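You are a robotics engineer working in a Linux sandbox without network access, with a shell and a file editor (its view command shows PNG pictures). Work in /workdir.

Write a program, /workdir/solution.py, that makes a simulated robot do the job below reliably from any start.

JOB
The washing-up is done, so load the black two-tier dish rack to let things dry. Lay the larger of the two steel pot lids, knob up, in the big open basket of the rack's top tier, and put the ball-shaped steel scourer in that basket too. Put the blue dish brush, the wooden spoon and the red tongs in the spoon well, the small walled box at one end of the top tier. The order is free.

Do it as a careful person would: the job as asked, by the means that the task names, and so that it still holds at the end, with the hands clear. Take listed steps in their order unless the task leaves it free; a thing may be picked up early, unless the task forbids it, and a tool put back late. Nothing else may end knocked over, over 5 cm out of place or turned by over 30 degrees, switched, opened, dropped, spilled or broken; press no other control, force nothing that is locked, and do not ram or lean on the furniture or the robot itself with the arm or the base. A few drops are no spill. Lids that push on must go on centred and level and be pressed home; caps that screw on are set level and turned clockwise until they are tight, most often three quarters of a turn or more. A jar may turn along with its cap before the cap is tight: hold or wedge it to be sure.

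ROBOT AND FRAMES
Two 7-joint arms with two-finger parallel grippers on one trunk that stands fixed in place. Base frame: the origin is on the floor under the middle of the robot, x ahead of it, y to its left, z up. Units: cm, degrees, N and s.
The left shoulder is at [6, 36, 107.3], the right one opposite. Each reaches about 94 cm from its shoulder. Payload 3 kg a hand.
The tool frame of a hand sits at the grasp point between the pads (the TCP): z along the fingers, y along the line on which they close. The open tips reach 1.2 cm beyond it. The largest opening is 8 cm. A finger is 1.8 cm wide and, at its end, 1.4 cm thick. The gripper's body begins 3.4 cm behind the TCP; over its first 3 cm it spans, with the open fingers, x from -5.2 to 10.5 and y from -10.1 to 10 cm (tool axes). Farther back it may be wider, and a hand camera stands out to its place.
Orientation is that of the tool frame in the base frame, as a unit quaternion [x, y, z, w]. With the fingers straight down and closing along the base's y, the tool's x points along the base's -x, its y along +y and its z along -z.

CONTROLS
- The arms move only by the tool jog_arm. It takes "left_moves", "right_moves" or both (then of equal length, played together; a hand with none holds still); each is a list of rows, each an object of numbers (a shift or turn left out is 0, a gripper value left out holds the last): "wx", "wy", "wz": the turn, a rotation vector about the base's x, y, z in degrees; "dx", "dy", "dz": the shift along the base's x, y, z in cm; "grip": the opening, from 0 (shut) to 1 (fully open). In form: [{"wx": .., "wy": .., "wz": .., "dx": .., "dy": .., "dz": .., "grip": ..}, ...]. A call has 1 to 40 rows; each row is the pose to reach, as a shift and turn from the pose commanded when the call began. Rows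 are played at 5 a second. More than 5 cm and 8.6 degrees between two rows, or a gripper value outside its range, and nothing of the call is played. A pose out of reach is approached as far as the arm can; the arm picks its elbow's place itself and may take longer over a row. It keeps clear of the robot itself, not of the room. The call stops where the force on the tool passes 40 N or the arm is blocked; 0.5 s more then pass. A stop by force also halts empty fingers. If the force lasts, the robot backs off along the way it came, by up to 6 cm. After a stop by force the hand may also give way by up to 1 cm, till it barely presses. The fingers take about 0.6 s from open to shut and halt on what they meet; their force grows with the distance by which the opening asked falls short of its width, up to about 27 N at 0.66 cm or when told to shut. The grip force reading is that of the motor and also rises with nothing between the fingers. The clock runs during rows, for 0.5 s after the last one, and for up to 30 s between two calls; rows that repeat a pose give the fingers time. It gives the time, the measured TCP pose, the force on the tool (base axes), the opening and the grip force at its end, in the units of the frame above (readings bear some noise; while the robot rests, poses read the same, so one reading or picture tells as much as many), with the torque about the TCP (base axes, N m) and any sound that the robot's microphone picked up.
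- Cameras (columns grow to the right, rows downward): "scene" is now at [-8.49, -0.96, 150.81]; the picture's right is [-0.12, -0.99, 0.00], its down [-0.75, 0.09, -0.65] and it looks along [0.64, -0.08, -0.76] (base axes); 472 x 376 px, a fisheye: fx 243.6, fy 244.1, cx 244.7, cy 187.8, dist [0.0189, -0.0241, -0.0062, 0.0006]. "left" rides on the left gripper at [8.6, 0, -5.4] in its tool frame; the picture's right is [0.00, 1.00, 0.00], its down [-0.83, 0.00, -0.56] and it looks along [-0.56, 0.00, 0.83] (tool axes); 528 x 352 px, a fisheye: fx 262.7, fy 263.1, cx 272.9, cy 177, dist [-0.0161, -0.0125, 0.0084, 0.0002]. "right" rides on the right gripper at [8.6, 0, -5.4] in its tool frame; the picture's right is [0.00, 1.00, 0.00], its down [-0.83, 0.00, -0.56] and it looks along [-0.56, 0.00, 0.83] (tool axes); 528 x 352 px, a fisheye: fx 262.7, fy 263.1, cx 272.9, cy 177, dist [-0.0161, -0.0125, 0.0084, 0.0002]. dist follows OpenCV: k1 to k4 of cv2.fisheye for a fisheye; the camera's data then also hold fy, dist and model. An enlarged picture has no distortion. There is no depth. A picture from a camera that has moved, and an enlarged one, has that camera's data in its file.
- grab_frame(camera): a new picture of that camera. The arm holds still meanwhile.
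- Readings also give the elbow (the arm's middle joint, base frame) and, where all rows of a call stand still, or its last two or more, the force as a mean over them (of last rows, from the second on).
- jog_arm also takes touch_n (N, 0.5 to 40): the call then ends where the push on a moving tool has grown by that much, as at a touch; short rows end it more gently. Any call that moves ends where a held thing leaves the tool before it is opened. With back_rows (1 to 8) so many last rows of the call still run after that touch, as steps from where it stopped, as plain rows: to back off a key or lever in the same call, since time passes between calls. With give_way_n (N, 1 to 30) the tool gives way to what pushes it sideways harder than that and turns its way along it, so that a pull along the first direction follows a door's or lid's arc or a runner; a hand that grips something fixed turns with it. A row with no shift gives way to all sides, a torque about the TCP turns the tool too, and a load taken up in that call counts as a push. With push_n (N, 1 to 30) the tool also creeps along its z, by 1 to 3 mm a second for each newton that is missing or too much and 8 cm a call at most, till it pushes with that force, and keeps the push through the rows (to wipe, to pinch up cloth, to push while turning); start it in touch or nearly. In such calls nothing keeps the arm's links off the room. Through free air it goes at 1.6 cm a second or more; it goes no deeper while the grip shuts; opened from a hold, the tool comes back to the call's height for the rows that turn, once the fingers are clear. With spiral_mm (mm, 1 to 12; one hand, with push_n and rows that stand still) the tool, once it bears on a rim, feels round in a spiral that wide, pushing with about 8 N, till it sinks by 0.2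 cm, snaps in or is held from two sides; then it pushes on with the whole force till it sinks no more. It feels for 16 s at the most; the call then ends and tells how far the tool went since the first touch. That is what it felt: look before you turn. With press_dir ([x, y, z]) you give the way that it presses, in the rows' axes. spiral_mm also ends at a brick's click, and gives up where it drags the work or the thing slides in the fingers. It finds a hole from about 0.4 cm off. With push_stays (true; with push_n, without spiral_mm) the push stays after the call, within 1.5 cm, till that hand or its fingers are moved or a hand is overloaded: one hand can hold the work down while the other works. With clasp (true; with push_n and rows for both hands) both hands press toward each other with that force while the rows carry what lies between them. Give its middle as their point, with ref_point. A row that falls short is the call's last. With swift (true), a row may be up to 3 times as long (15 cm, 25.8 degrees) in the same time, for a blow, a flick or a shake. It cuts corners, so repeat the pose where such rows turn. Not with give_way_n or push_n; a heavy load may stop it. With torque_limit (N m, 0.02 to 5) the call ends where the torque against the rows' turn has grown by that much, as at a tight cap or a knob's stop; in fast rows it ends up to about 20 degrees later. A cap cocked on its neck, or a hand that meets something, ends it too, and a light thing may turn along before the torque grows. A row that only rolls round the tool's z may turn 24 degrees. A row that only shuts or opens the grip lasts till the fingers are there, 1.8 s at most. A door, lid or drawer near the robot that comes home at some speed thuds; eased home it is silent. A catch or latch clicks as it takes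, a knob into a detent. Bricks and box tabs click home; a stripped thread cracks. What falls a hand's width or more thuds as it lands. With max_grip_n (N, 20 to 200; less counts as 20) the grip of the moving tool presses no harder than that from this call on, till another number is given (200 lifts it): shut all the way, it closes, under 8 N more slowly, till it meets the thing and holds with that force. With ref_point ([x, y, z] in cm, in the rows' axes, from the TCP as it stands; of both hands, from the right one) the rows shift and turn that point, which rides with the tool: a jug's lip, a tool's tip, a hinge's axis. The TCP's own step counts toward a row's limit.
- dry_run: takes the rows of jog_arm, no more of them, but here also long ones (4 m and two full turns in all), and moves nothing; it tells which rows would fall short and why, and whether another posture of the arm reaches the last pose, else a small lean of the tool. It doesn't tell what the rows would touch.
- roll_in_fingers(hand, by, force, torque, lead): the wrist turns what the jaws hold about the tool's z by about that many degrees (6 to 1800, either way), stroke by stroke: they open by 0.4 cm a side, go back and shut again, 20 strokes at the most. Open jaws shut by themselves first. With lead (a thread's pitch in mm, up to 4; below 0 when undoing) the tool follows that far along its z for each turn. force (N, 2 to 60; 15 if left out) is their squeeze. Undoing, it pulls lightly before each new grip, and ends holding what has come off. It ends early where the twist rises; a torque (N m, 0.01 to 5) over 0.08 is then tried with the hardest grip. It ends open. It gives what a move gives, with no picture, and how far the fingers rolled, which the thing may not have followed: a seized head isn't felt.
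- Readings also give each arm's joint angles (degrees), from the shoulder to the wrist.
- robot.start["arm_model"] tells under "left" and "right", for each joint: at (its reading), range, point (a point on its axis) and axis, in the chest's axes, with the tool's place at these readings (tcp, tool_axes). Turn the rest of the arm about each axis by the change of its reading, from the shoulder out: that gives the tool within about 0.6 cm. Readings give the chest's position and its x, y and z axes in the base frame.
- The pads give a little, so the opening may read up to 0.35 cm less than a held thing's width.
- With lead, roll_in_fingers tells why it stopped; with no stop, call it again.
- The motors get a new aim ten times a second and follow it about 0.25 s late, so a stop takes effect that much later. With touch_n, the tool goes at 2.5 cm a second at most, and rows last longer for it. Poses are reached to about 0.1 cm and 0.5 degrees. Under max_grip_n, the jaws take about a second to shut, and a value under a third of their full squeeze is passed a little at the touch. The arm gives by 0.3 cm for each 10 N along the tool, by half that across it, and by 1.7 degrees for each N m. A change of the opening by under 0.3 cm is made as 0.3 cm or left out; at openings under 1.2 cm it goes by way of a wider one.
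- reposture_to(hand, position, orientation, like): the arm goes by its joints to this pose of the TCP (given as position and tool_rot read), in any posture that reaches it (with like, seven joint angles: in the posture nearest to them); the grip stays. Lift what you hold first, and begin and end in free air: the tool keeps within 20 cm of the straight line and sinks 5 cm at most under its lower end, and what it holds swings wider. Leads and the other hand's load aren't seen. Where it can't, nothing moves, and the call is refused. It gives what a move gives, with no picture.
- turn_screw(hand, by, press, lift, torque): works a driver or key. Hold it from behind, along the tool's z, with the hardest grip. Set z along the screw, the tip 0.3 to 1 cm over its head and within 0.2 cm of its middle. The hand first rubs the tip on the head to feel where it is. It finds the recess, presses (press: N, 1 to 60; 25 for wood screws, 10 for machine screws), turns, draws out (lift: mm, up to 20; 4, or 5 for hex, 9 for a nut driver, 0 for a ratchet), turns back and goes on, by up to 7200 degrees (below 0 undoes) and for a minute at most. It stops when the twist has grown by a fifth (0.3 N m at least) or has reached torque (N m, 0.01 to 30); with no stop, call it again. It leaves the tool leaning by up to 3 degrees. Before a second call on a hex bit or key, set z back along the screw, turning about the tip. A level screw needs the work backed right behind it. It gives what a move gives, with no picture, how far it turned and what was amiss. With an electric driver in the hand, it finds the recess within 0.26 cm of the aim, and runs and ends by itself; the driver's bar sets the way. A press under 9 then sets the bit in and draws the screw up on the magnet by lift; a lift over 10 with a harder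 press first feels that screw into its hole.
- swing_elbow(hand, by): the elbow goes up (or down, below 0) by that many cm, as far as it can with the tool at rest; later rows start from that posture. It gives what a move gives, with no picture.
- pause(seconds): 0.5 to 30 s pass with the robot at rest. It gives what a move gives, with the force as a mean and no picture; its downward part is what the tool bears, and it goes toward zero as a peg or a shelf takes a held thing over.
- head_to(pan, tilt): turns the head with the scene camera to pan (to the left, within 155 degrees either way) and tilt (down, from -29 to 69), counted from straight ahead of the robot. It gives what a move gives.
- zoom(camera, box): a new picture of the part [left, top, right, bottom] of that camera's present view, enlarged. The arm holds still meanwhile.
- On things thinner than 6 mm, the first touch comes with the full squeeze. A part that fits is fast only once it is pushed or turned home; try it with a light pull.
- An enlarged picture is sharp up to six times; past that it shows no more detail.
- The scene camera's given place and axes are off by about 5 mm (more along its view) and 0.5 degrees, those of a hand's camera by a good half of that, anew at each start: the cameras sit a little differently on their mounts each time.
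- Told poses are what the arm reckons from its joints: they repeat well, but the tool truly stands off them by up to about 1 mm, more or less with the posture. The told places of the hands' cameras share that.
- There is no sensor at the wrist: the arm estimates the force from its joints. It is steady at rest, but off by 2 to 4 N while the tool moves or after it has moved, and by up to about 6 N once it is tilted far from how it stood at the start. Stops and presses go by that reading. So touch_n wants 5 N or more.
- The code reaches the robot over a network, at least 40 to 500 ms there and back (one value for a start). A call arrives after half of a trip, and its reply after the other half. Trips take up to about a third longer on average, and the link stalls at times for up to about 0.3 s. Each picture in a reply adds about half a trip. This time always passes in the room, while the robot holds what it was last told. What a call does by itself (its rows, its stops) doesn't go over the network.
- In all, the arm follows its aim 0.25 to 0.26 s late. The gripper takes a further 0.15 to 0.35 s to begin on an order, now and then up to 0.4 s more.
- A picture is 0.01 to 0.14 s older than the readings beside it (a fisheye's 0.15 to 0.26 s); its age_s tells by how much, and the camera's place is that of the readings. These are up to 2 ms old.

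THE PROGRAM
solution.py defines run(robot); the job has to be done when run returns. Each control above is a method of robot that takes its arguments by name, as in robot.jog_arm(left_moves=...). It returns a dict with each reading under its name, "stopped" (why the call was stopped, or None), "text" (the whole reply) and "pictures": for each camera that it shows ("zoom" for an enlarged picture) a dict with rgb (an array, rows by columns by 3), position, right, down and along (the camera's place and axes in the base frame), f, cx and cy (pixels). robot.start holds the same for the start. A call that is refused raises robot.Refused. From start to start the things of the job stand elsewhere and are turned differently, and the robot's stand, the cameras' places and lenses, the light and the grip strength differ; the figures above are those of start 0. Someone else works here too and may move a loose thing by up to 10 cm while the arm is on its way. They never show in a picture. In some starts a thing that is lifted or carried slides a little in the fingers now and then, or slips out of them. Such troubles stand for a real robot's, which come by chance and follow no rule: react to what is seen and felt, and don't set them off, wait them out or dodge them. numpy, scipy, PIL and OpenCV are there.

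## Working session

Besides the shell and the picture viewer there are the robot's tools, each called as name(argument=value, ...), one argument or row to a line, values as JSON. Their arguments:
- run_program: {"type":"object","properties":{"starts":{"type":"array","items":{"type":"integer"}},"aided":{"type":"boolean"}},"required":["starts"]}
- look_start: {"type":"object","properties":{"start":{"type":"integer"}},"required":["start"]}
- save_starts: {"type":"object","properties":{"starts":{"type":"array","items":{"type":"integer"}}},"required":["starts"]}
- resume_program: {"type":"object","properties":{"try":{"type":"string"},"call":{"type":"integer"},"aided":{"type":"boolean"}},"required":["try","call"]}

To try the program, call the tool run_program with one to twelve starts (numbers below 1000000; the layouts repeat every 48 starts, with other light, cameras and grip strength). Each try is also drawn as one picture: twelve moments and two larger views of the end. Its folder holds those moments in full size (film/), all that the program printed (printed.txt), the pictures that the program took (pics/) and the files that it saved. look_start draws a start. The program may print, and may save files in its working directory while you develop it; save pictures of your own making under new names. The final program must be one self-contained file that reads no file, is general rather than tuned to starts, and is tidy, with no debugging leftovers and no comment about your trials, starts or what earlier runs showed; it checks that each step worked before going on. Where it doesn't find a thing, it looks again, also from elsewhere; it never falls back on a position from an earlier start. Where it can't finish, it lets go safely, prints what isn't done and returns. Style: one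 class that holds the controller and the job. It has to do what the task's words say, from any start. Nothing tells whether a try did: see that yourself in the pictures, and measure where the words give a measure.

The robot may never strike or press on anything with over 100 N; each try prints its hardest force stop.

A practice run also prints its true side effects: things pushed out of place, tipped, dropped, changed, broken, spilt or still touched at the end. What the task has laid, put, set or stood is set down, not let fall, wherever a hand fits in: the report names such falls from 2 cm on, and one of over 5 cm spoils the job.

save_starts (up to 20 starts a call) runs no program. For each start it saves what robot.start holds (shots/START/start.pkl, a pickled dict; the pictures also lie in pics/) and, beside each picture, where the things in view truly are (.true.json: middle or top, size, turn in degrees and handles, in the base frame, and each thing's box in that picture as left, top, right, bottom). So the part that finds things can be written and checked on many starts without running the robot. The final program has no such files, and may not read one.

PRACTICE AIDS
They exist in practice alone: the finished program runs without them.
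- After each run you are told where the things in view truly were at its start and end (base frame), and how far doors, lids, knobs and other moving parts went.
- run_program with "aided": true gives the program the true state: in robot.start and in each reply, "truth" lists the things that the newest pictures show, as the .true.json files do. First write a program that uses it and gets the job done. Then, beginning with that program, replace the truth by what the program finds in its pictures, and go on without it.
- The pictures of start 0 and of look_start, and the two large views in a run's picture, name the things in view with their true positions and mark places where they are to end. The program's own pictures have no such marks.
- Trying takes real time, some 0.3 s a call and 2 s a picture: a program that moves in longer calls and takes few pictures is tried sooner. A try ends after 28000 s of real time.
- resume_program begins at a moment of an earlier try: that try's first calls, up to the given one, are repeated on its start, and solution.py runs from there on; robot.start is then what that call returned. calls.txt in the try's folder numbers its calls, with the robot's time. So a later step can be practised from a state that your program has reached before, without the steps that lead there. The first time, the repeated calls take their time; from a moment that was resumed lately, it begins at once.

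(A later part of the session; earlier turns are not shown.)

```bash
cd /workdir && ls -la && wc -l p/* && cat mk.sh && cat p/1_head.py
```

```text
total 15240
drwxr-xr-x  9 agent agent    4096 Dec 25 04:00 .
drwxr-xr-x 22 root  root     4096 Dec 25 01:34 ..
-rw-r--r--  1 agent agent 3291645 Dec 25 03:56 a.png
-rw-r--r--  1 agent agent   27952 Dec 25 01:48 all.txt
-rw-r--r--  1 agent agent 2875797 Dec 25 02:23 b.png
-rw-r--r--  1 agent agent     288 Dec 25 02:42 dev.py
-rw-r--r--  1 agent agent    1367 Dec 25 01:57 geo.py
-rw-r--r--  1 agent agent    2456 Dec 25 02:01 kin.py
-rw-r--r--  1 agent agent     293 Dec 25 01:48 lib0.py
-rw-r--r--  1 agent agent     930 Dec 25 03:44 ll.py
-rw-r--r--  1 agent agent 2562200 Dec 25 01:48 m0.png
-rw-r--r--  1 agent agent 2582504 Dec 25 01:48 m1.png
-rwxr-xr-x  1 agent agent     197 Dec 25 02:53 mk.sh
-rw-r--r--  1 agent agent     719 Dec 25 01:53 mont.py
-rw-r--r--  1 agent agent 2163220 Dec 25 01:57 o103.png
-rw-r--r--  1 agent agent 1863946 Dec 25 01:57 o113.png
drwxr-xr-x  3 agent agent    4096 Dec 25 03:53 old
drwxr-xr-x  2 agent agent    4096 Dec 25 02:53 p
drwxr-xr-x  2 agent agent    4096 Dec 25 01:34 pics
drwxr-xr-x 14 agent agent    4096 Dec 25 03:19 runs
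drwxr-xr-x 50 agent agent    4096 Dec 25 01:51 shots
-rw-r--r--  1 agent agent   63245 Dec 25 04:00 solution.py
drwxr-xr-x  2 agent agent    4096 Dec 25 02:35 src
drwxr-xr-x  3 agent agent    4096 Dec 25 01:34 start0
-rw-r--r--  1 agent agent     654 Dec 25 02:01 t1.py
-rw-r--r--  1 agent agent    2017 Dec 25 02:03 t2.py
-rw-r--r--  1 agent agent     674 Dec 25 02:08 t3.py
-rw-r--r--  1 agent agent     768 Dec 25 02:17 t4.py
-rw-r--r--  1 agent agent     920 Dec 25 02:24 t5.py
-rw-r--r--  1 agent agent     477 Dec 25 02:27 t6.py
-rw-r--r--  1 agent agent    1349 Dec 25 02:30 t7.py
-rw-r--r--  1 agent agent    1697 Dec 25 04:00 t8.py
-rw-r--r--  1 agent agent    5908 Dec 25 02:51 t8.txt
-rw-r--r--  1 agent agent    1234 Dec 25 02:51 t9.py
-rw-r--r--  1 agent agent     216 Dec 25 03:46 v1.py
-rw-r--r--  1 agent agent     659 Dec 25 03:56 v10.py
-rw-r--r--  1 agent agent     776 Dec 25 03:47 v2.py
-rw-r--r--  1 agent agent     648 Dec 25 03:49 v3.py
-rw-r--r--  1 agent agent    1652 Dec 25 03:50 v4.py
-rw-r--r--  1 agent agent    1337 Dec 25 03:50 v5.py
-rw-r--r--  1 agent agent     284 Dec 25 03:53 v6.py
-rw-r--r--  1 agent agent     776 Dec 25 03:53 v7.py
-rw-r--r--  1 agent agent     414 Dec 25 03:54 v8.py
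-rw-r--r--  1 agent agent     840 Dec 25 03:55 v9.py
-rw-r--r--  1 agent agent    2644 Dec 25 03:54 vv.py
  302 p/1_head.py
  197 p/1b_vision.py
  366 p/2_control.py
  131 p/3_vision.py
  157 p/4_job.py
   15 p/8_truth.py
   94 p/9_aided.py
 1262 total
#!/bin/sh
cd /workdir; cat p/1_head.py p/1b_vision.py p/2_control.py p/3_vision.py p/4_job.py p/8_truth.py p/9_aided.py > solution.py; python3 -c "import ast;ast.parse(open('solution.py').read())"
"""Loads the dish rack: large lid and scourer into the basket; tongs, spoon and brush into the spoon well.

Lengths are in cm and angles in degrees. A pose is a 4 x 4 matrix in the base frame.
"""
from itertools import product

import cv2
import numpy as np
from scipy import ndimage
from scipy.spatial import cKDTree
from scipy.spatial.transform import Rotation

X, Y, UP = np.eye(3)
HANDS = ('right', 'left')


# Geometry

def unit(v):
    v = np.asarray(v, float)
    return v / np.maximum(np.linalg.norm(v, axis=-1, keepdims=True), 1e-9)


def turn(axis, degrees):
    return Rotation.from_rotvec(unit(axis) * degrees, degrees=True).as_matrix()


def pose(position, rotation=np.eye(3)):
    T = np.tile(np.eye(4), (*np.shape(position)[:-1], 1, 1))
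    T[..., :3, :3], T[..., :3, 3] = rotation, position
    return T


def shifted(T, by):
    T = np.array(T)
    T[..., :3, 3] += by
    return T


def carried(T, points):
    """Points given in the frame T (or in a stack of frames), in the base frame."""
    points = np.asarray(points, float)[..., :3]
    if points.ndim == 1:
        return T[..., :3, :3] @ points + T[..., :3, 3]
    return points @ np.swapaxes(T[..., :3, :3], -1, -2) + T[..., None, :3, 3]


def pointing(origin, direction):
    """The frame whose x runs along the direction and whose y is level."""
    x = unit(direction)
    y = unit(np.cross(UP, x))
    return pose(origin, np.stack([x, y, np.cross(x, y)], -1))


def rolled(degrees):
    return pose([0, 0, 0], turn(X, degrees))


def quarter_roll(T):
    """How far a frame is rolled about its x, to the nearest quarter turn."""
    return 90 * round(np.degrees(np.arctan2(T[2, 1], T[2, 2])) / 90)


def row(first, last, count):
    return np.linspace(first, last, count).tolist()


def ring(radius, count, *rest):
    return [[radius * np.cos(a), radius * np.sin(a), *rest] for a in np.arange(count) * 2 * np.pi / count]


# The arms. The tables describe the right one; the left one is its mirror image.

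SHOULDER = {'right': np.array([6, -36, 107.3]), 'left': np.array([6, 36, 107.3])}
LINKS = [(0, 0, 0), (0, 0, -90), (0, 31.6, 90), (8.25, 0, 90), (-8.25, 38.4, -90), (0, 0, 90), (8.8, 0, 90)]
JOINT_SIGN = np.array([1, 1, 1, -1, 1, -1, 1.0])
JOINT_ZERO = np.array([0, 0, 0, 0, 0, 180, 0.0])
JOINT_LOW = np.array([-164, -99, -164, 6, -164, -33, -209.0])
JOINT_HIGH = np.array([164, 99, 164, 174, 164, 179, 119.0])
HAND_LENGTH, WRIST_OFFSET, WRIST_REACH = 20.7, 8.8, 70.5
FINGERS_DOWN = np.diag([-1.0, 1.0, -1.0])
FULL_OPENING = 8.0

# Spheres (x, y, z, radius) that fill the forearm and wrist, by link, and the hand, in the tool frame.
ARM_SPHERES = {
    3: row([0, 0, -5, 6.3], [0, 0, 5, 6.3], 3),
    4: (row([0, 0, -32, 6], [0, 0, -21, 6], 3) + row([0, 4, -17, 5], [0, 8.8, -5, 4.4], 4)
        + row([0, 8.3, 0, 5.2], [0, -1, 0, 5.4], 3)),
    6: row([0, 0, -4, 4.9], [0, 0, 8, 4.7], 4) + [[4.6, 4.6, 8.3, 2.8]],
}
HAND_SPHERES = np.array(
    [s for z in (-5.7, -8, -10.5) for s in row([0, -8, z, 2.3], [0, 8, z, 2.3], 8)]
    + [[x, y, -4.2, 0.8] for x in (-1.3, 1.3) for y in (-9.4, -5, 5, 9.4)]
    + [[-4.3, 0, -5.1, 0.9], [-3.7, 0, -6.4, 2], [9.2, 0, -6.3, 2.1], [6, 0, -8, 1.2]])


def mirror(hand):
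    return np.array([1, -1 if hand == 'left' else 1, 1, 1.0])


def link_frames(hand, joints):
    """The seven link frames and the tool frame for each row of joint angles."""
    angles = np.radians(np.atleast_2d(joints) * JOINT_SIGN + JOINT_ZERO)
    T = pose(SHOULDER['right'])
    frames = []
    for (a, d, twist), angle in zip(LINKS, angles.T):
        ca, sa, c, s = np.cos(np.radians(twist)), np.sin(np.radians(twist)), np.cos(angle), np.sin(angle)
        step = np.tile([[0, 0, 0, a], [0, 0, -sa, -d * sa], [0, 0, ca, d * ca], [0, 0, 0, 1.0]], (len(angle), 1, 1))
        step[:, :3, 0] = np.column_stack([c, s * ca, s * sa])
        step[:, :3, 1] = np.column_stack([-s, c * ca, c * sa])
        T = T @ step
        frames.append(T)
    frames.append(T @ pose([0, 0, HAND_LENGTH], turn(UP, 180)))
    return np.stack(frames, 1) * np.outer(mirror(hand), mirror(hand))


def solve_joints(hand, goals, seeds, rounds):
    """Damped least squares from the seeds: joint angles for the tool poses, and which of them are reached."""
    joints = np.array(seeds, float)
    busy = np.arange(len(joints))
    for _ in range(rounds):
        frames = link_frames(hand, joints[busy])
        tool, goal = frames[:, 7], goals[busy]
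        twist = Rotation.from_matrix(goal[:, :3, :3] @ tool[:, :3, :3].transpose(0, 2, 1)).as_rotvec()
        error = np.hstack([(goal[:, :3, 3] - tool[:, :3, 3]) / 30, twist])
        size = np.linalg.norm(error, axis=1)
        off = size > 2e-3
        busy, frames, error, size = busy[off], frames[off], error[off], size[off]
        if not len(busy):
            break
        axes = frames[:, :7, :3, 2] * JOINT_SIGN[:, None] * mirror(hand)[1]
        J = np.concatenate([np.cross(axes, frames[:, 7:, :3, 3] - frames[:, :7, :3, 3]) / 30, axes], 2)
        error *= np.minimum(1, 0.5 / size)[:, None]
        step = J @ np.linalg.solve(J.transpose(0, 2, 1) @ J + 0.002 * np.eye(6), error[..., None])
        joints[busy] = np.clip(joints[busy] + np.degrees(step[..., 0]), JOINT_LOW + 4, JOINT_HIGH - 4)
    return joints, ~np.isin(np.arange(len(joints)), busy)


def seed_joints(hand, goals, swivels):
    """Rough postures for the tool poses, with the elbow swung aside by the given angles."""
    way = (goals[:, :3, 3] - SHOULDER[hand]) * mirror(hand)[:3]
    seeds = np.tile([0, 30, 0, 70, 0, 80, 0.0], (len(goals), 1))
    seeds[:, 0] = np.degrees(np.arctan2(way[:, 1], way[:, 0])) - 0.7 * swivels
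    seeds[:, 2] = swivels
    left_over = link_frames(hand, seeds)[:, 7, :3, :3].transpose(0, 2, 1) @ goals[:, :3, :3]
    roll = np.arctan2(left_over[:, 1, 0] - left_over[:, 0, 1], left_over[:, 0, 0] + left_over[:, 1, 1])
    middle = (JOINT_LOW[6] + JOINT_HIGH[6]) / 2
    seeds[:, 6] = (np.degrees(roll) * mirror(hand)[1] - middle + 180) % 360 - 180 + middle
    return seeds


def within_reach(hand, tools):
    """The tool poses, drawn level toward the shoulder where the arm would be too short."""
    for _ in range(3):
        along = tools[..., :3, 2]
        flange = tools[..., :3, 3] - HAND_LENGTH * along - SHOULDER[hand]
        wrist = flange - WRIST_OFFSET * unit(np.cross(along, np.cross(flange, along)))
        excess = np.maximum(np.linalg.norm(wrist, axis=-1, keepdims=True) - WRIST_REACH, 0)
        tools = shifted(tools, -excess * unit(wrist * [1, 1, 0]))
    return tools


def fingertips(opening):
    """The outer corners of the fingers' ends."""
    return [[x, y, 1.2] for x in (-0.9, 0.9) for y in (-opening / 2 - 1.4, opening / 2 + 1.4)]


def hand_spheres(opening):
    """The hand with its fingers; these may brush past things, so they count as thin."""
    fingers = [[0, side * (opening / 2 + out), z, radius]
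               for side in (-1, 1) for out, z, radius in ((0.7, 0.3, -0.3), (1.3, -2.2, 0.6))]
    return np.vstack([HAND_SPHERES, fingers])


# The kitchen and the rack. The rack's frame stands on the counter under the middle of its top rim, with x
# toward its back and y toward the end that has the spoon well.

COUNTER = 86.0
COUNTER_FRONT = -13.3
RIM_X, RIM_Y, RIM_TOP, RIM_TUBE = 13.75, 22.75, 27.4, 0.7
TIER_FLOOR, ARCH_TOP = 17.6, 22.2
DIVIDER_Y, WELL_BACK, WELL_FRONT = 7.95, 1.05, -10.65
RACK_BOXES = np.array([
    [[-15.7, -23.2, 0], [14, 23.2, 8]],
    [[-RIM_X, -RIM_Y, 0], [RIM_X, RIM_Y, TIER_FLOOR]],
    [[-RIM_X, -RIM_Y, 0], [-12.2, RIM_Y, RIM_TOP]],
    [[12.3, -RIM_Y, 0], [RIM_X, RIM_Y, RIM_TOP]],
    [[-RIM_X, -RIM_Y, 0], [RIM_X, -21.35, RIM_TOP]],
    [[-RIM_X, 21.35, 0], [RIM_X, RIM_Y, RIM_TOP]],
    [[-RIM_X, DIVIDER_Y - 0.2, 0], [RIM_X, DIVIDER_Y + 0.2, 25.8]],
    [[WELL_BACK - 0.2, DIVIDER_Y, 0], [WELL_BACK + 0.2, RIM_Y, 25.3]],
])
TRAVEL_HEIGHT = COUNTER + RIM_TOP + 9

# The things. A round thing's frame is at the middle of its underside. A utensil's frame is at its foot (bowl,
# head or hinge: the heavy end, which goes into the well), with x along it.

LID, SCOURER, SPOON, TONGS, BRUSH = THINGS = 'large lid', 'scourer', 'wooden spoon', 'tongs', 'dish brush'
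RACK = 'dish rack'
ROUND = (LID, SCOURER)
LID_RADIUS, LEG_ANGLE = 10.7, 6.7
LENGTH = {TONGS: 28.0, BRUSH: 25.3, SPOON: 29.8}
BRUSH_SPINE = [[x, 0, np.interp(x, [4, 8, 11, 18], [0.3, 0.8, 0.7, 0])] for x in np.linspace(5, 24, 14)]


def leg_frame(side):
    return pose([0, 0.25 * side, 0], turn(UP, side * LEG_ANGLE))


def on_legs(points):
    """Points given along one leg of the tongs, with y outward, on both legs."""
    return [point for side in (-1, 1) for point in carried(leg_frame(side), np.multiply(points, [1, side, 1])).tolist()]


def mirrored(points):
    return [[x, side * y, z] for x, y, z in points for side in (-1, 1)]


def balls(centres, radius):
    return [[*centre, radius] for centre in centres]


def rim_outline(outward):
    corner = np.array([RIM_X, RIM_Y]) + outward
    sides = row([-corner[0], -20], [-corner[0], 20], 20) + row([-11, -corner[1]], [11, -corner[1]], 16)
    return [[side * x, side * y, RIM_TOP - RIM_TUBE] for x, y in sides for side in (-1, 1)]


def well_outline(outward):
    return (row([-10, DIVIDER_Y - outward, 25.8], [10, DIVIDER_Y - outward, 25.8], 10)
            + row([WELL_BACK + outward, 10, 25.3], [WELL_BACK + outward, 19, 25.3], 5))


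# Spheres (x, y, z, radius) that fill each thing.
SHAPES = {name: np.array(spheres) for name, spheres in {
    LID: ring(LID_RADIUS - 0.8, 28, 0.8, 0.8) + ring(6, 14, 1.5, 1.5) + [[0, 0, 3.6, 2.2]],
    SCOURER: ring(1.4, 8, 1.75, 1.75),
    TONGS: balls(on_legs(row([3, 0, 0], [27, 0, 0], 14)), 0.8) + [[1.2, 0, z, 1.1] for z in (-0.4, 0.4)],
    BRUSH: balls(ring(1.1, 6, -1.1) + np.array([2.6, 0, 0]), 1.7) + balls(BRUSH_SPINE, 0.8),
    SPOON: balls(mirrored([[3, 1.5, 0.2], [5.5, 1.5, 0.2], [0.9, 0.4, 0.2]]), 0.8)
    + balls(row([8, 0, 0], [29.2, 0, 0], 14), 0.55),
}.items()}

# What each thing looks like: points that show its colour, and points beside them that do not.
OUTLINES = {
    RACK: (rim_outline(-1.9) + well_outline(-0.7) + well_outline(0.7),
           rim_outline(-0.8) + well_outline(0) * 2 + rim_outline(0.8)[::3]),
    LID: (ring(10.2, 36, 0.8) + ring(3.6, 8, 3.5), ring(11.2, 36, 0.8) + ring(1.5, 16, 5.6)),
    SCOURER: (ring(2, 12, 2.2) + ring(0.9, 4, 3), ring(4.4, 16, 1.6)),
    TONGS: (on_legs(row([4, 0, -0.5], [17.3, 0, -0.5], 7) + row([4, 0, 0.5], [17.3, 0, 0.5], 7)
                    + row([23.2, 0, 0], [27.5, 0, 0], 4) + [[25.5, 0, -1], [25.5, 0, 1]]) + [[1, 0, 1.4], [1, 0, -1.4]],
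            on_legs(row([18.8, 0, 0], [21.6, 0, 0], 3) + [[29, 0, 0], [30, 0, 0]])),
    BRUSH: (BRUSH_SPINE + mirrored(row([12, 0.6, 0.6], [23.5, 0.7, 0], 5)) + list(ring(1.5, 8, 0.2) + 2.7 * X),
            mirrored(row([8, 1.9, 0.7], [24, 2, 0], 5) + [[26, 0.3, 0], [27, 0.3, 0], [-0.4, 0.3, 0.2], [2.7, 3, 0.2]])),
    SPOON: (row([1, 0, 0.2], [29.2, 0, 0], 20) + mirrored([[2, 1.3, 0.6], [4.2, 1.8, 0.6], [6.4, 1.3, 0.6]]),
            mirrored(row([10, 1.5, 0], [28, 1.5, 0], 6) + [[30.5, 0.2, 0], [31.5, 0.2, 0], [-0.7, 0.3, 0.6], [4.2, 3.2, 0.6]])),
}

HELD_WIDTH = {LID: (3.3, 4.8), SCOURER: (2.0, 7.0), TONGS: (0.15, 3.3), BRUSH: (0.7, 3.2), SPOON: (0.6, 1.6)}
PICK_OPENING = {LID: 8, SCOURER: 8, TONGS: 3.2, BRUSH: 5, SPOON: 4}
RELEASE_SLACK = {LID: 2.8, SCOURER: 2.4, TONGS: 1.5, BRUSH: 1.4, SPOON: 1.3}

# For each utensil: how far from its foot it may be held (best first), and its lane in the well, as the rack's
# x at the foot and at the rim that it leans on.
HOLDS = {TONGS: (18.4, 22.4, 16.6), BRUSH: (19, 17.5, 20.5), SPOON: (21, 19, 23)}
OTHER_HOLDS = {TONGS: (9, 6), BRUSH: (15, 12, 8), SPOON: (13, 16)}
LANES = {SPOON: (-8.1, -8.3), TONGS: (-4.6, -4.7), BRUSH: (-1.7, -1.0)}


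def middle(name):
    return LENGTH[name] / 2 * X if name in LENGTH else np.zeros(3)


def undersides(name, poses):
    """The height of the lowest point of each sphere of the thing."""
    return carried(poses, SHAPES[name])[..., 2] - SHAPES[name][:, 3]


def laid_flat(name, place):
    """The thing at rest on the counter, with its middle, heading and upper side as they are at this place."""
    if name in ROUND:
        return pose([*place[:2, 3], COUNTER])
    heading = unit(place[:3, 0] * [1, 1, 0]) + np.outer(np.linspace(-0.2, 0.2, 41), UP)
    poses = pointing(np.zeros_like(heading), heading) @ rolled(quarter_roll(place)) @ pose(-middle(name))
    lowest = undersides(name, poses).min(1)
    return shifted(poses[lowest.argmax()], [*carried(place, middle(name))[:2], COUNTER - lowest.max()])


def leaning_in_well(name, roll, above_rim):
    """The utensil in the rack's frame, with its foot by the divider and its shaft that far above the rim."""
    foot_x, rim_x = LANES[name]
    radii = SHAPES[name][:, 3]
    for slope in np.radians(np.arange(30, 65)):
        goal = pointing([foot_x, 0, 0], [rim_x - foot_x, 13, 13 * np.tan(slope)]) @ rolled(roll)
        _, left, low = (carried(goal, SHAPES[name]) - radii[:, None]).min(0)
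        goal = shifted(goal, [0, DIVIDER_Y + 1.1 - left, TIER_FLOOR - low])
        _, y, z = (carried(goal, SHAPES[name]) - [0, RIM_Y - RIM_TUBE, RIM_TOP - RIM_TUBE]).T
        along, above = y * np.cos(slope) + z * np.sin(slope), z * np.cos(slope) - y * np.sin(slope)
        if (above - radii)[np.abs(along) < 1.5].min() > RIM_TUBE + above_rim:
            break
    return goal
```

```bash
cd /workdir && cat p/2_control.py
```

```text
class DishRackJob:
    """The controller and the job. A step that did not work raises RuntimeError."""

    def __init__(self, robot):
        self.robot = robot
        self.state = robot.start
        self.rack = None
        self.granite = {}
        self.views = {}
        self.relief = {}
        self.likely_zone = {name: 'right' if name == TONGS else 'left' for name in THINGS}
        self.stowed = {}
        self.clutter = None
        self.margin = 1.0
        self.steps = dict.fromkeys(THINGS, 0)
        self.setbacks = dict.fromkeys(THINGS, 0)
        self.chance = np.random.default_rng(0)

    # Controller

    def command(self, control, **arguments):
        try:
            self.state = getattr(self.robot, control)(**arguments)
        except self.robot.Refused as refusal:
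            raise RuntimeError(f'{control} was refused: {refusal}') from refusal

    def tool(self, hand):
        return pose(self.state[f'{hand}_position'], Rotation.from_quat(self.state[f'{hand}_tool_rot']).as_matrix())

    def joints(self, hand):
        return np.array(self.state[f'{hand}_joint angles'])

    def width(self, hand):
        return self.state[f'{hand}_gripper_width']

    def jog(self, hand, goal, speed=12, **options):
        """Moves the tool in a straight line and returns how far it ended from the goal."""
        start = self.tool(hand)
        shift = goal[:3, 3] - start[:3, 3]
        twist = Rotation.from_matrix(goal[:3, :3] @ start[:3, :3].T).as_rotvec(degrees=True)
        count = min(40, int(max(5 * np.linalg.norm(shift) / speed, np.linalg.norm(twist) / 6)) + 1)
        rows = [dict(zip(('dx', 'dy', 'dz', 'wx', 'wy', 'wz'), (np.r_[shift, twist] * k / count).tolist()))
                for k in range(1, count + 1)]
        self.command('jog_arm', **{f'{hand}_moves': rows}, **options)
        return np.linalg.norm(goal[:3, 3] - self.tool(hand)[:3, 3])

    def grip(self, hand, opening):
        self.command('jog_arm', **{f'{hand}_moves': [{'grip': min(opening / FULL_OPENING, 1)}] * 2})

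    def reposture(self, hand, joints):
        """Goes to the joint angles along a straight line in joint space."""
        start = self.joints(hand)
        count = int(np.abs(joints - start).max() / 75) + 1
        for stage in np.linspace(start, joints, count + 1)[1:]:
            goal = link_frames(hand, stage)[0, 7]
            self.command('reposture_to', hand=hand, position=goal[:3, 3].tolist(), like=stage.tolist(),
                         orientation=Rotation.from_matrix(goal[:3, :3]).as_quat().tolist())
            if np.linalg.norm(goal[:3, 3] - self.tool(hand)[:3, 3]) > 2:
                raise RuntimeError(f'the {hand} arm was stopped on its way: {self.state["stopped"]}')

    def travel(self, hand, joints):
        """Takes the empty hand to the joint angles, by way of a raised posture if something is in the way."""
        start = self.joints(hand)
        if np.abs(joints - start).max() < 1:
            return
        raised = (start + joints) / 2
        raised[[1, 3, 5]] = -10, 85, 105
        for stages in ([start, joints], [start, raised, joints]):
            way = np.vstack([np.linspace(a, b, 16)[1:] for a, b in zip(stages, stages[1:])])
            room = self.arm_room(hand, way, hand_spheres(FULL_OPENING))
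            if room.min() > min(3, room[0] - 0.5, room[-1] - 0.5):
                for stage in stages[1:]:
                    self.reposture(hand, stage)
                return
        raise RuntimeError(f'the {hand} arm has no free way')

    def go_to(self, hand, goal):
        goal = within_reach(hand, goal)
        joints, cost = self.postures(hand, goal[None, None], hand_spheres(FULL_OPENING), 2)
        cost = cost[0] + 0.01 * np.abs(joints[0, :, 0] - self.joints(hand)).sum(1)
        if not np.isfinite(cost.min()):
            raise RuntimeError(f'the {hand} arm cannot get to {goal[:3, 3].round()}')
        self.travel(hand, joints[0, cost.argmin(), 0])

    def park(self, hand):
        self.go_to(hand, pose(np.array([40, -48, TRAVEL_HEIGHT + 8]) * mirror(hand)[:3], FINGERS_DOWN))

    def make_way_for(self, hand):
        self.park('left' if hand == 'right' else 'right')

    # Planning

    def in_rack_frame(self, name, place):
        return carried(np.linalg.inv(self.rack) @ place, middle(name))

    def rack_gap(self, points):
        local = (points - self.rack[:3, 3]) @ self.rack[:3, :3]
        return np.min([np.linalg.norm(local - np.clip(local, *box), axis=-1) for box in RACK_BOXES], axis=0)

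    def room(self, centres, radii):
        """The least clearance of each set of spheres from the counter, the rack and the clutter."""
        gap = np.minimum(centres[..., 2] - COUNTER + 3, 12)
        if self.rack is not None:
            gap = np.minimum(gap, self.rack_gap(centres))
        if self.clutter is not None:
            gap = np.minimum(gap, self.clutter.query(centres, distance_upper_bound=10)[0])
        return (gap - radii).min(-1)

    def arm_room(self, hand, joints, on_tool):
        """The clearance of the arm and of the spheres that ride on its tool, for each row of joint angles."""
        frames = link_frames(hand, joints)
        room = self.room(carried(frames[:, 7], on_tool), on_tool[:, 3])
        for link, spheres in ARM_SPHERES.items():
            spheres = np.array(spheres) * mirror(hand)
            room = np.minimum(room, self.room(carried(frames[:, link], spheres), spheres[:, 3] + 0.7))
        return room

    def postures(self, hand, paths, on_tool, margin, swivels=(-50, -25, 0, 25, 50)):
        """Follows each path of tool poses with several elbow postures.

        Returns the joint angles [path, posture, pose] and the cost [path, posture], which is infinite where the
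        arm cannot follow or would touch something.
        """
        shape = len(paths), len(swivels)
        paths = np.repeat(paths, len(swivels), axis=0)
        joints = np.zeros((*paths.shape[:2], 7))
        cost = np.full(len(paths), np.inf)
        live = np.arange(len(paths))
        now = seed_joints(hand, paths[:, 0], np.tile(swivels, shape[0]))
        worst = np.zeros(len(paths))
        for step in np.arange(0, paths.shape[1] - 0.9, 0.5):
            goals = paths[live, int(step)]
            goals = shifted(goals, (paths[live, int(step + 0.5), :3, 3] - goals[:, :3, 3]) / 2)
            now, reached = solve_joints(hand, goals, now, 12 if step else 30)
            room = self.arm_room(hand, now, on_tool)
            play = np.minimum(now - JOINT_LOW, JOINT_HIGH - now)
            strain = (np.maximum(3.5 - room, 0) ** 2 + (np.maximum(20 - play, 0) ** 2).sum(1) / 60
                      + (now[:, 4] / 70) ** 2 + (now[:, 2] / 90) ** 2)
            worst[live] = np.maximum(worst[live], strain)
            joints[live, int(step + 0.5)] = now
            good = reached & (room > margin)
            live, now = live[good], now[good]
            if not len(live):
                break
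        cost[live] = worst[live]
        return joints.reshape(*shape, -1, 7), cost.reshape(shape)

    def avoid_all_but(self, name=None, place=None):
        """Takes what stands on the counter and lies in the rack as clutter, except for the thing at this place."""
        points = np.vstack([np.empty((0, 3)), *self.relief.values()])
        if name:
            distance = np.linalg.norm(points[:, None, :2] - carried(place, SHAPES[name])[:, :2], axis=2)
            points = points[(distance - SHAPES[name][:, 3]).min(1) > 2.2]
        for other, at in self.stowed.items():
            points = np.vstack([points, carried(at, SHAPES[other]) + (SHAPES[other][:, 3:] - 0.5) * UP])
        self.clutter = cKDTree(points)

    @staticmethod
    def bars(name, place, spot):
        """Where the fingers can close on a utensil at this distance from its foot: level frames along the parts,
        each with the rolls of the hand that suit it.

        The tongs are taken by one leg where a finger fits between the two. The pads turn them square to
        themselves, which has to lift the other leg.
        """
        if name != TONGS or spot < 14:
            height = np.interp(spot, *np.array(BRUSH_SPINE)[:, [0, 2]].T) if name == BRUSH else 0
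            return [(pointing(carried(place, [spot, 0, height]), place[:3, 0]), (-10, 0, 10))]
        legs = [place @ leg_frame(side) @ pose([spot, 0, 0]) for side in (-1, 1)]
        legs = [pointing(leg[:3, 3], leg[:3, 0]) for leg in legs]
        if quarter_roll(place) % 180:
            return [(max(legs, key=lambda leg: leg[2, 3]), range(-30, 31, 10))]
        return [(leg, np.sign((other - leg)[:3, 3] @ leg[:3, 1]) * np.array([0, 10, 20]))
                for leg, other in zip(legs, legs[::-1])]

    @staticmethod
    def pick_opening(name, place):
        return PICK_OPENING[name] + (1.5 if name == TONGS and quarter_roll(place) % 180 else 0)

    def grasps(self, name, place, anywhere):
        """The ways to take a thing: the tool pose on coming down, that in the thing's frame once held, and a cost.

        A utensil that goes into the well must be held far from its foot; else it may be held anywhere.
        """
        options = []
        if name in ROUND:
            for yaw, lean in product(range(0, 360, 15), (0, -18, 18)):
                hold = pose([0, 0, 5 if name == LID else 2.5], turn(UP, yaw) @ turn(Y, lean) @ FINGERS_DOWN)
                options.append((place @ hold, hold, abs(lean) / 9))
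            return options
        ground = max(COUNTER, undersides(name, place).min() - 0.3)
        body, radii = carried(place, SHAPES[name]), SHAPES[name][:, 3]
        tips = fingertips(self.pick_opening(name, place))
        spots = OTHER_HOLDS[name] + HOLDS[name] if anywhere else HOLDS[name]
        pitches = (-16, 0, 16) if anywhere else (-10, 0, 8, 16, 24)
        for (rank, spot), yaw, pitch in product(enumerate(spots), (0, 180), pitches):
            stance = pose([0, 0, 0], turn(Y, pitch) @ turn(UP, yaw) @ FINGERS_DOWN)
            for bar, rolls in self.bars(name, place, spot):
                for roll in rolls:
                    grasp = bar @ rolled(roll) @ stance
                    short = max((carried(grasp, tips)[:, 2].min() - ground - 0.13) / grasp[2, 2], -0.2)
                    grasp = grasp @ pose([0, 0, -short])
                    held = bar @ stance @ pose([0, 0, -short]) if name == TONGS else grasp
                    centres = carried(grasp, HAND_SPHERES)
                    gaps = np.minimum((np.linalg.norm(centres[:, None] - body, axis=2) - radii).min(1),
                                      centres[:, 2] - ground - 0.6)
                    if short < 1.1 and grasp[2, 2] < -0.6 and (gaps - HAND_SPHERES[:, 3]).min() > 0.3:
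                        cost = 0.7 * rank + (roll / 12) ** 2 + (max(short, 0) / 0.7) ** 2
                        options.append((grasp, np.linalg.inv(place) @ held, cost))
        return options

    def rack_goals(self, name, place):
        """Poses of a thing in the rack, their costs, and the shifts that lead out from there."""
        if name in ROUND:
            spots = [[1.0, -3.6, ARCH_TOP - 0.6]] if name == LID else [[0.8, -17.4, z] for z in (19.1, 20)]
            goals = [pose(spot, turn(UP, yaw)) for spot in spots for yaw in range(0, 360, 15)]
            costs = [8 * (goal[2, 3] - spots[0][2]) for goal in goals]
            way_out = [[0, 0, 3], [0, 0, RIM_TOP + 4 - spots[0][2]]]
        else:
            # The fingers must stay clear of the handles that are already there. The brush tends to roll over,
            # so it is tipped toward the middle of the well.
            above_rim = 2.8 if TONGS in self.stowed else 1.5 if self.stowed.keys() - ROUND else 0.5
            best_roll = -20 if name == BRUSH else 0
            rolls = np.arange(-30, best_roll + 31, 10)
            goals = [leaning_in_well(name, quarter_roll(place) + roll, above_rim) for roll in rolls]
            costs = ((rolls - best_roll) / 12) ** 2
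            inward = (WELL_FRONT + WELL_BACK) / 2 - LANES[name][0]
            way_out = [[0.2 * inward, 1, 4.5], [0.5 * inward, 10, 14]]
        return self.rack @ np.array(goals), costs, np.array(way_out) @ self.rack[:3, :3].T

    def plan_pick(self, hand, name, place, anywhere=False):
        """The ways in which the hand can take the thing, best first, as (cost, hold, tool poses, joint angles)."""
        options = self.grasps(name, place, anywhere)
        if not options:
            return []
        low, holds, costs = map(np.array, zip(*options))
        costs = costs + self.chance.uniform(0, 2, len(costs)) * min(self.setbacks[name], 3)
        rise = max(TRAVEL_HEIGHT - low[0, 2, 3], 12)
        paths = np.stack([low] + [within_reach(hand, shifted(low, up * UP)) for up in (7, rise)], 1)
        joints, cost = self.postures(hand, paths, hand_spheres(self.pick_opening(name, place)), self.margin)
        ways = [(cost[i].min() + costs[i], holds[i], paths[i], joints[i, cost[i].argmin()]) for i in range(len(paths))]
        return sorted((way for way in ways if np.isfinite(way[0])), key=lambda way: way[0])

    def plan_move(self, hand, name, picks, goals, goal_costs, way_out, stage=2):
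        """The best way to go on from one of the picks to one of the goals, or None.

        Both paths run from the thing outward; the arm crosses over between their poses of the given stage.
        """
        best = None
        for first in range(0, len(picks), 8):
            batch = picks[first:first + 8]
            if best and best['cost'] < batch[0][0] + 3:
                break
            low = np.array([goal @ hold for _, hold, _, _ in batch for goal in goals])
            paths = np.stack([low, shifted(low, way_out[0]), within_reach(hand, shifted(low, way_out[1]))], 1)
            joints, costs = self.postures(hand, paths, hand_spheres(PICK_OPENING[name] - 1.4), 0.3, (-30, 0, 30))
            options = []
            for i, posture in zip(*np.nonzero(np.isfinite(costs))):
                pick = batch[i // len(goals)]
                swing = np.abs(joints[i, posture, stage] - pick[3][stage]).sum()
                cost = pick[0] + costs[i, posture] + goal_costs[i % len(goals)] + swing / 100
                options.append((cost, pick, paths[i], joints[i, posture]))
            options.sort(key=lambda option: option[0])
            for cost, (_, hold, pick_path, pick_joints), put_path, put_joints in options[:12]:
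                load = np.column_stack([carried(np.linalg.inv(hold), SHAPES[name]), SHAPES[name][:, 3]])
                way = np.vstack([np.linspace(pick_joints[1], pick_joints[stage], 8),
                                 np.linspace(pick_joints[stage], put_joints[stage], 16)])
                room = self.arm_room(hand, way, np.vstack([HAND_SPHERES, load]))
                if room.min() > min(1, room[0] - 0.3) and (not best or cost < best['cost']):
                    best = dict(cost=cost, hand=hand, hold=hold, stage=stage, pick=pick_path, pick_joints=pick_joints,
                                put=put_path, put_joints=put_joints)
        return best

    @staticmethod
    def hands_for(place):
        return sorted(HANDS, key=lambda hand: np.linalg.norm(SHOULDER[hand] - place[:3, 3]))

    def plan_stowing(self, name, place):
        """A move from the place straight into the rack, or None. Only the right arm reaches the basket."""
        for hand in ['right'] if name in ROUND else self.hands_for(place):
            plan = self.plan_move(hand, name, self.plan_pick(hand, name, place), *self.rack_goals(name, place))
            if plan:
                return plan
        return None

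    def is_free_spot(self, name, place):
        """Whether the thing could lie there on the counter."""
        centres = carried(place, SHAPES[name])
        depth = carried(np.linalg.inv(self.rack), centres)[:, 0] - COUNTER_FRONT
        return depth.mean() > 5.5 and depth.min() > -4 and self.room(centres, SHAPES[name][:, 3]) > 0.8

    def plan_relay(self, name, place):
        """A move to a spot on the counter from where the thing can be stowed, or None."""
        picks = {hand: self.plan_pick(hand, name, place, anywhere=True) for hand in self.hands_for(place)}
        if not any(picks.values()):
            return None
        if name in ROUND:
            spots = [self.rack @ pose([x, y, 0]) for x, y in product((-1, -4, -7), (36, 39, 43))]
        else:
            side = np.sign(self.in_rack_frame(name, place)[1])
            lying = rolled(quarter_roll(place)) @ pose(-middle(name))
            spots = [laid_flat(name, self.rack @ pose([x, side * y, 0], turn(UP, yaw)) @ lying)
                     for x, y, yaw in product((-2, 4), (41, 47, 56), range(0, 360, 45))]
            spots.sort(key=lambda spot: np.linalg.norm(carried(spot - place, SHAPES[name]), axis=1).mean())
        ranked = []
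        for index, spot in enumerate([spot for spot in spots if self.is_free_spot(name, spot)][:10]):
            onward = self.plan_stowing(name, spot)
            if onward:
                ranked.append((onward['cost'] + 0.4 * index, spot))
        ranked.sort(key=lambda option: option[0])
        way_out = np.outer([7, TRAVEL_HEIGHT - COUNTER], UP)
        for stage, (_, spot), hand in product((1, 2), ranked[:4], picks):
            yaws = range(-180, 180, 30) if name in ROUND else [0]
            goals = np.array([spot @ pose([0, 0, 0], turn(UP, yaw)) for yaw in yaws])
            plan = self.plan_move(hand, name, picks[hand], goals, np.zeros(len(goals)), way_out, stage)
            if plan:
                return plan
        return None

    def plan_push(self, name, place):
        """A push with shut fingers that swings a utensil round its foot to where it can be taken, or None."""
        if name in ROUND or undersides(name, place).min() > COUNTER + 1:
            return None
        hand = self.hands_for(place)[0]
        level = pointing([*place[:2, 3], COUNTER], place[:3, 0] * [1, 1, 0])
        ways = []
        for angle in (10, -10, 16, -16, 24, -24, 32, -32):
            swung = level @ pose([0, 0, 0], turn(UP, angle))
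            after = swung @ np.linalg.inv(level) @ place
            picks = self.plan_pick(hand, name, after, anywhere=True)
            spheres = SHAPES[name][SHAPES[name][:, 0] > 14]
            if not picks or self.room(carried(after, spheres), spheres[:, 3]) < 0.5:
                continue
            # The fingers go between the legs of tongs that stand on edge, and behind anything else.
            side = np.sign(angle)
            between = name == TONGS and not quarter_roll(place) % 180
            paths, costs = [], []
            for spot, yaw, lean, pitch in product((21, 24), (90, -90), (0, 14, 28, 42), (-10, 0, 10)):
                stance = level[:3, :3] @ turn(X, -side * lean) @ turn(Y, pitch) @ turn(UP, yaw) @ FINGERS_DOWN
                contact = (0.118 * spot + 0.2 if between else -1.2) - 1.1 - lean / 50
                height = COUNTER + 0.3 - (fingertips(0) @ stance.T)[:, 2].min()
                begin, end = (pose([*carried(at, [spot, side * y, 0])[:2], height], stance)
                              for at, y in ((level, contact - 0.7), (swung, contact)))
                if (carried(begin, HAND_SPHERES)[:, 2] - HAND_SPHERES[:, 3]).min() > COUNTER + 0.8:
                    outward = 0.3 * np.sin(np.radians(lean)) * side * level[:3, 1]
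                    above = [within_reach(hand, shifted(at, up * UP + 7 * outward))
                             for at, up in product((begin, end), (7, 35))]
                    paths.append([above[1], above[0], begin, end, above[2], above[3]])
                    costs.append([lean / 8])
            joints, cost = self.postures(hand, np.array(paths), hand_spheres(0), self.margin)
            cost += costs
            i, posture = np.unravel_index(cost.argmin(), cost.shape)
            ways.append(dict(cost=picks[0][0] + cost[i, posture] + abs(angle) / 4, hand=hand, push=paths[i],
                             joints=joints[i, posture]))
        return min((way for way in ways if np.isfinite(way['cost'])), key=lambda way: way['cost'], default=None)

    def plan_step(self, name, place):
        """The next step that brings the thing nearer to the rack, with ample clearance if that can be had."""
        self.avoid_all_but(name, place)
        for self.margin, planner in product((1.0, 0.2), (self.plan_stowing, self.plan_relay, self.plan_push)):
            plan = planner(name, place)
            if plan:
                return dict(plan, into_rack=planner == self.plan_stowing)
        raise RuntimeError('the hands cannot get at it')
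```

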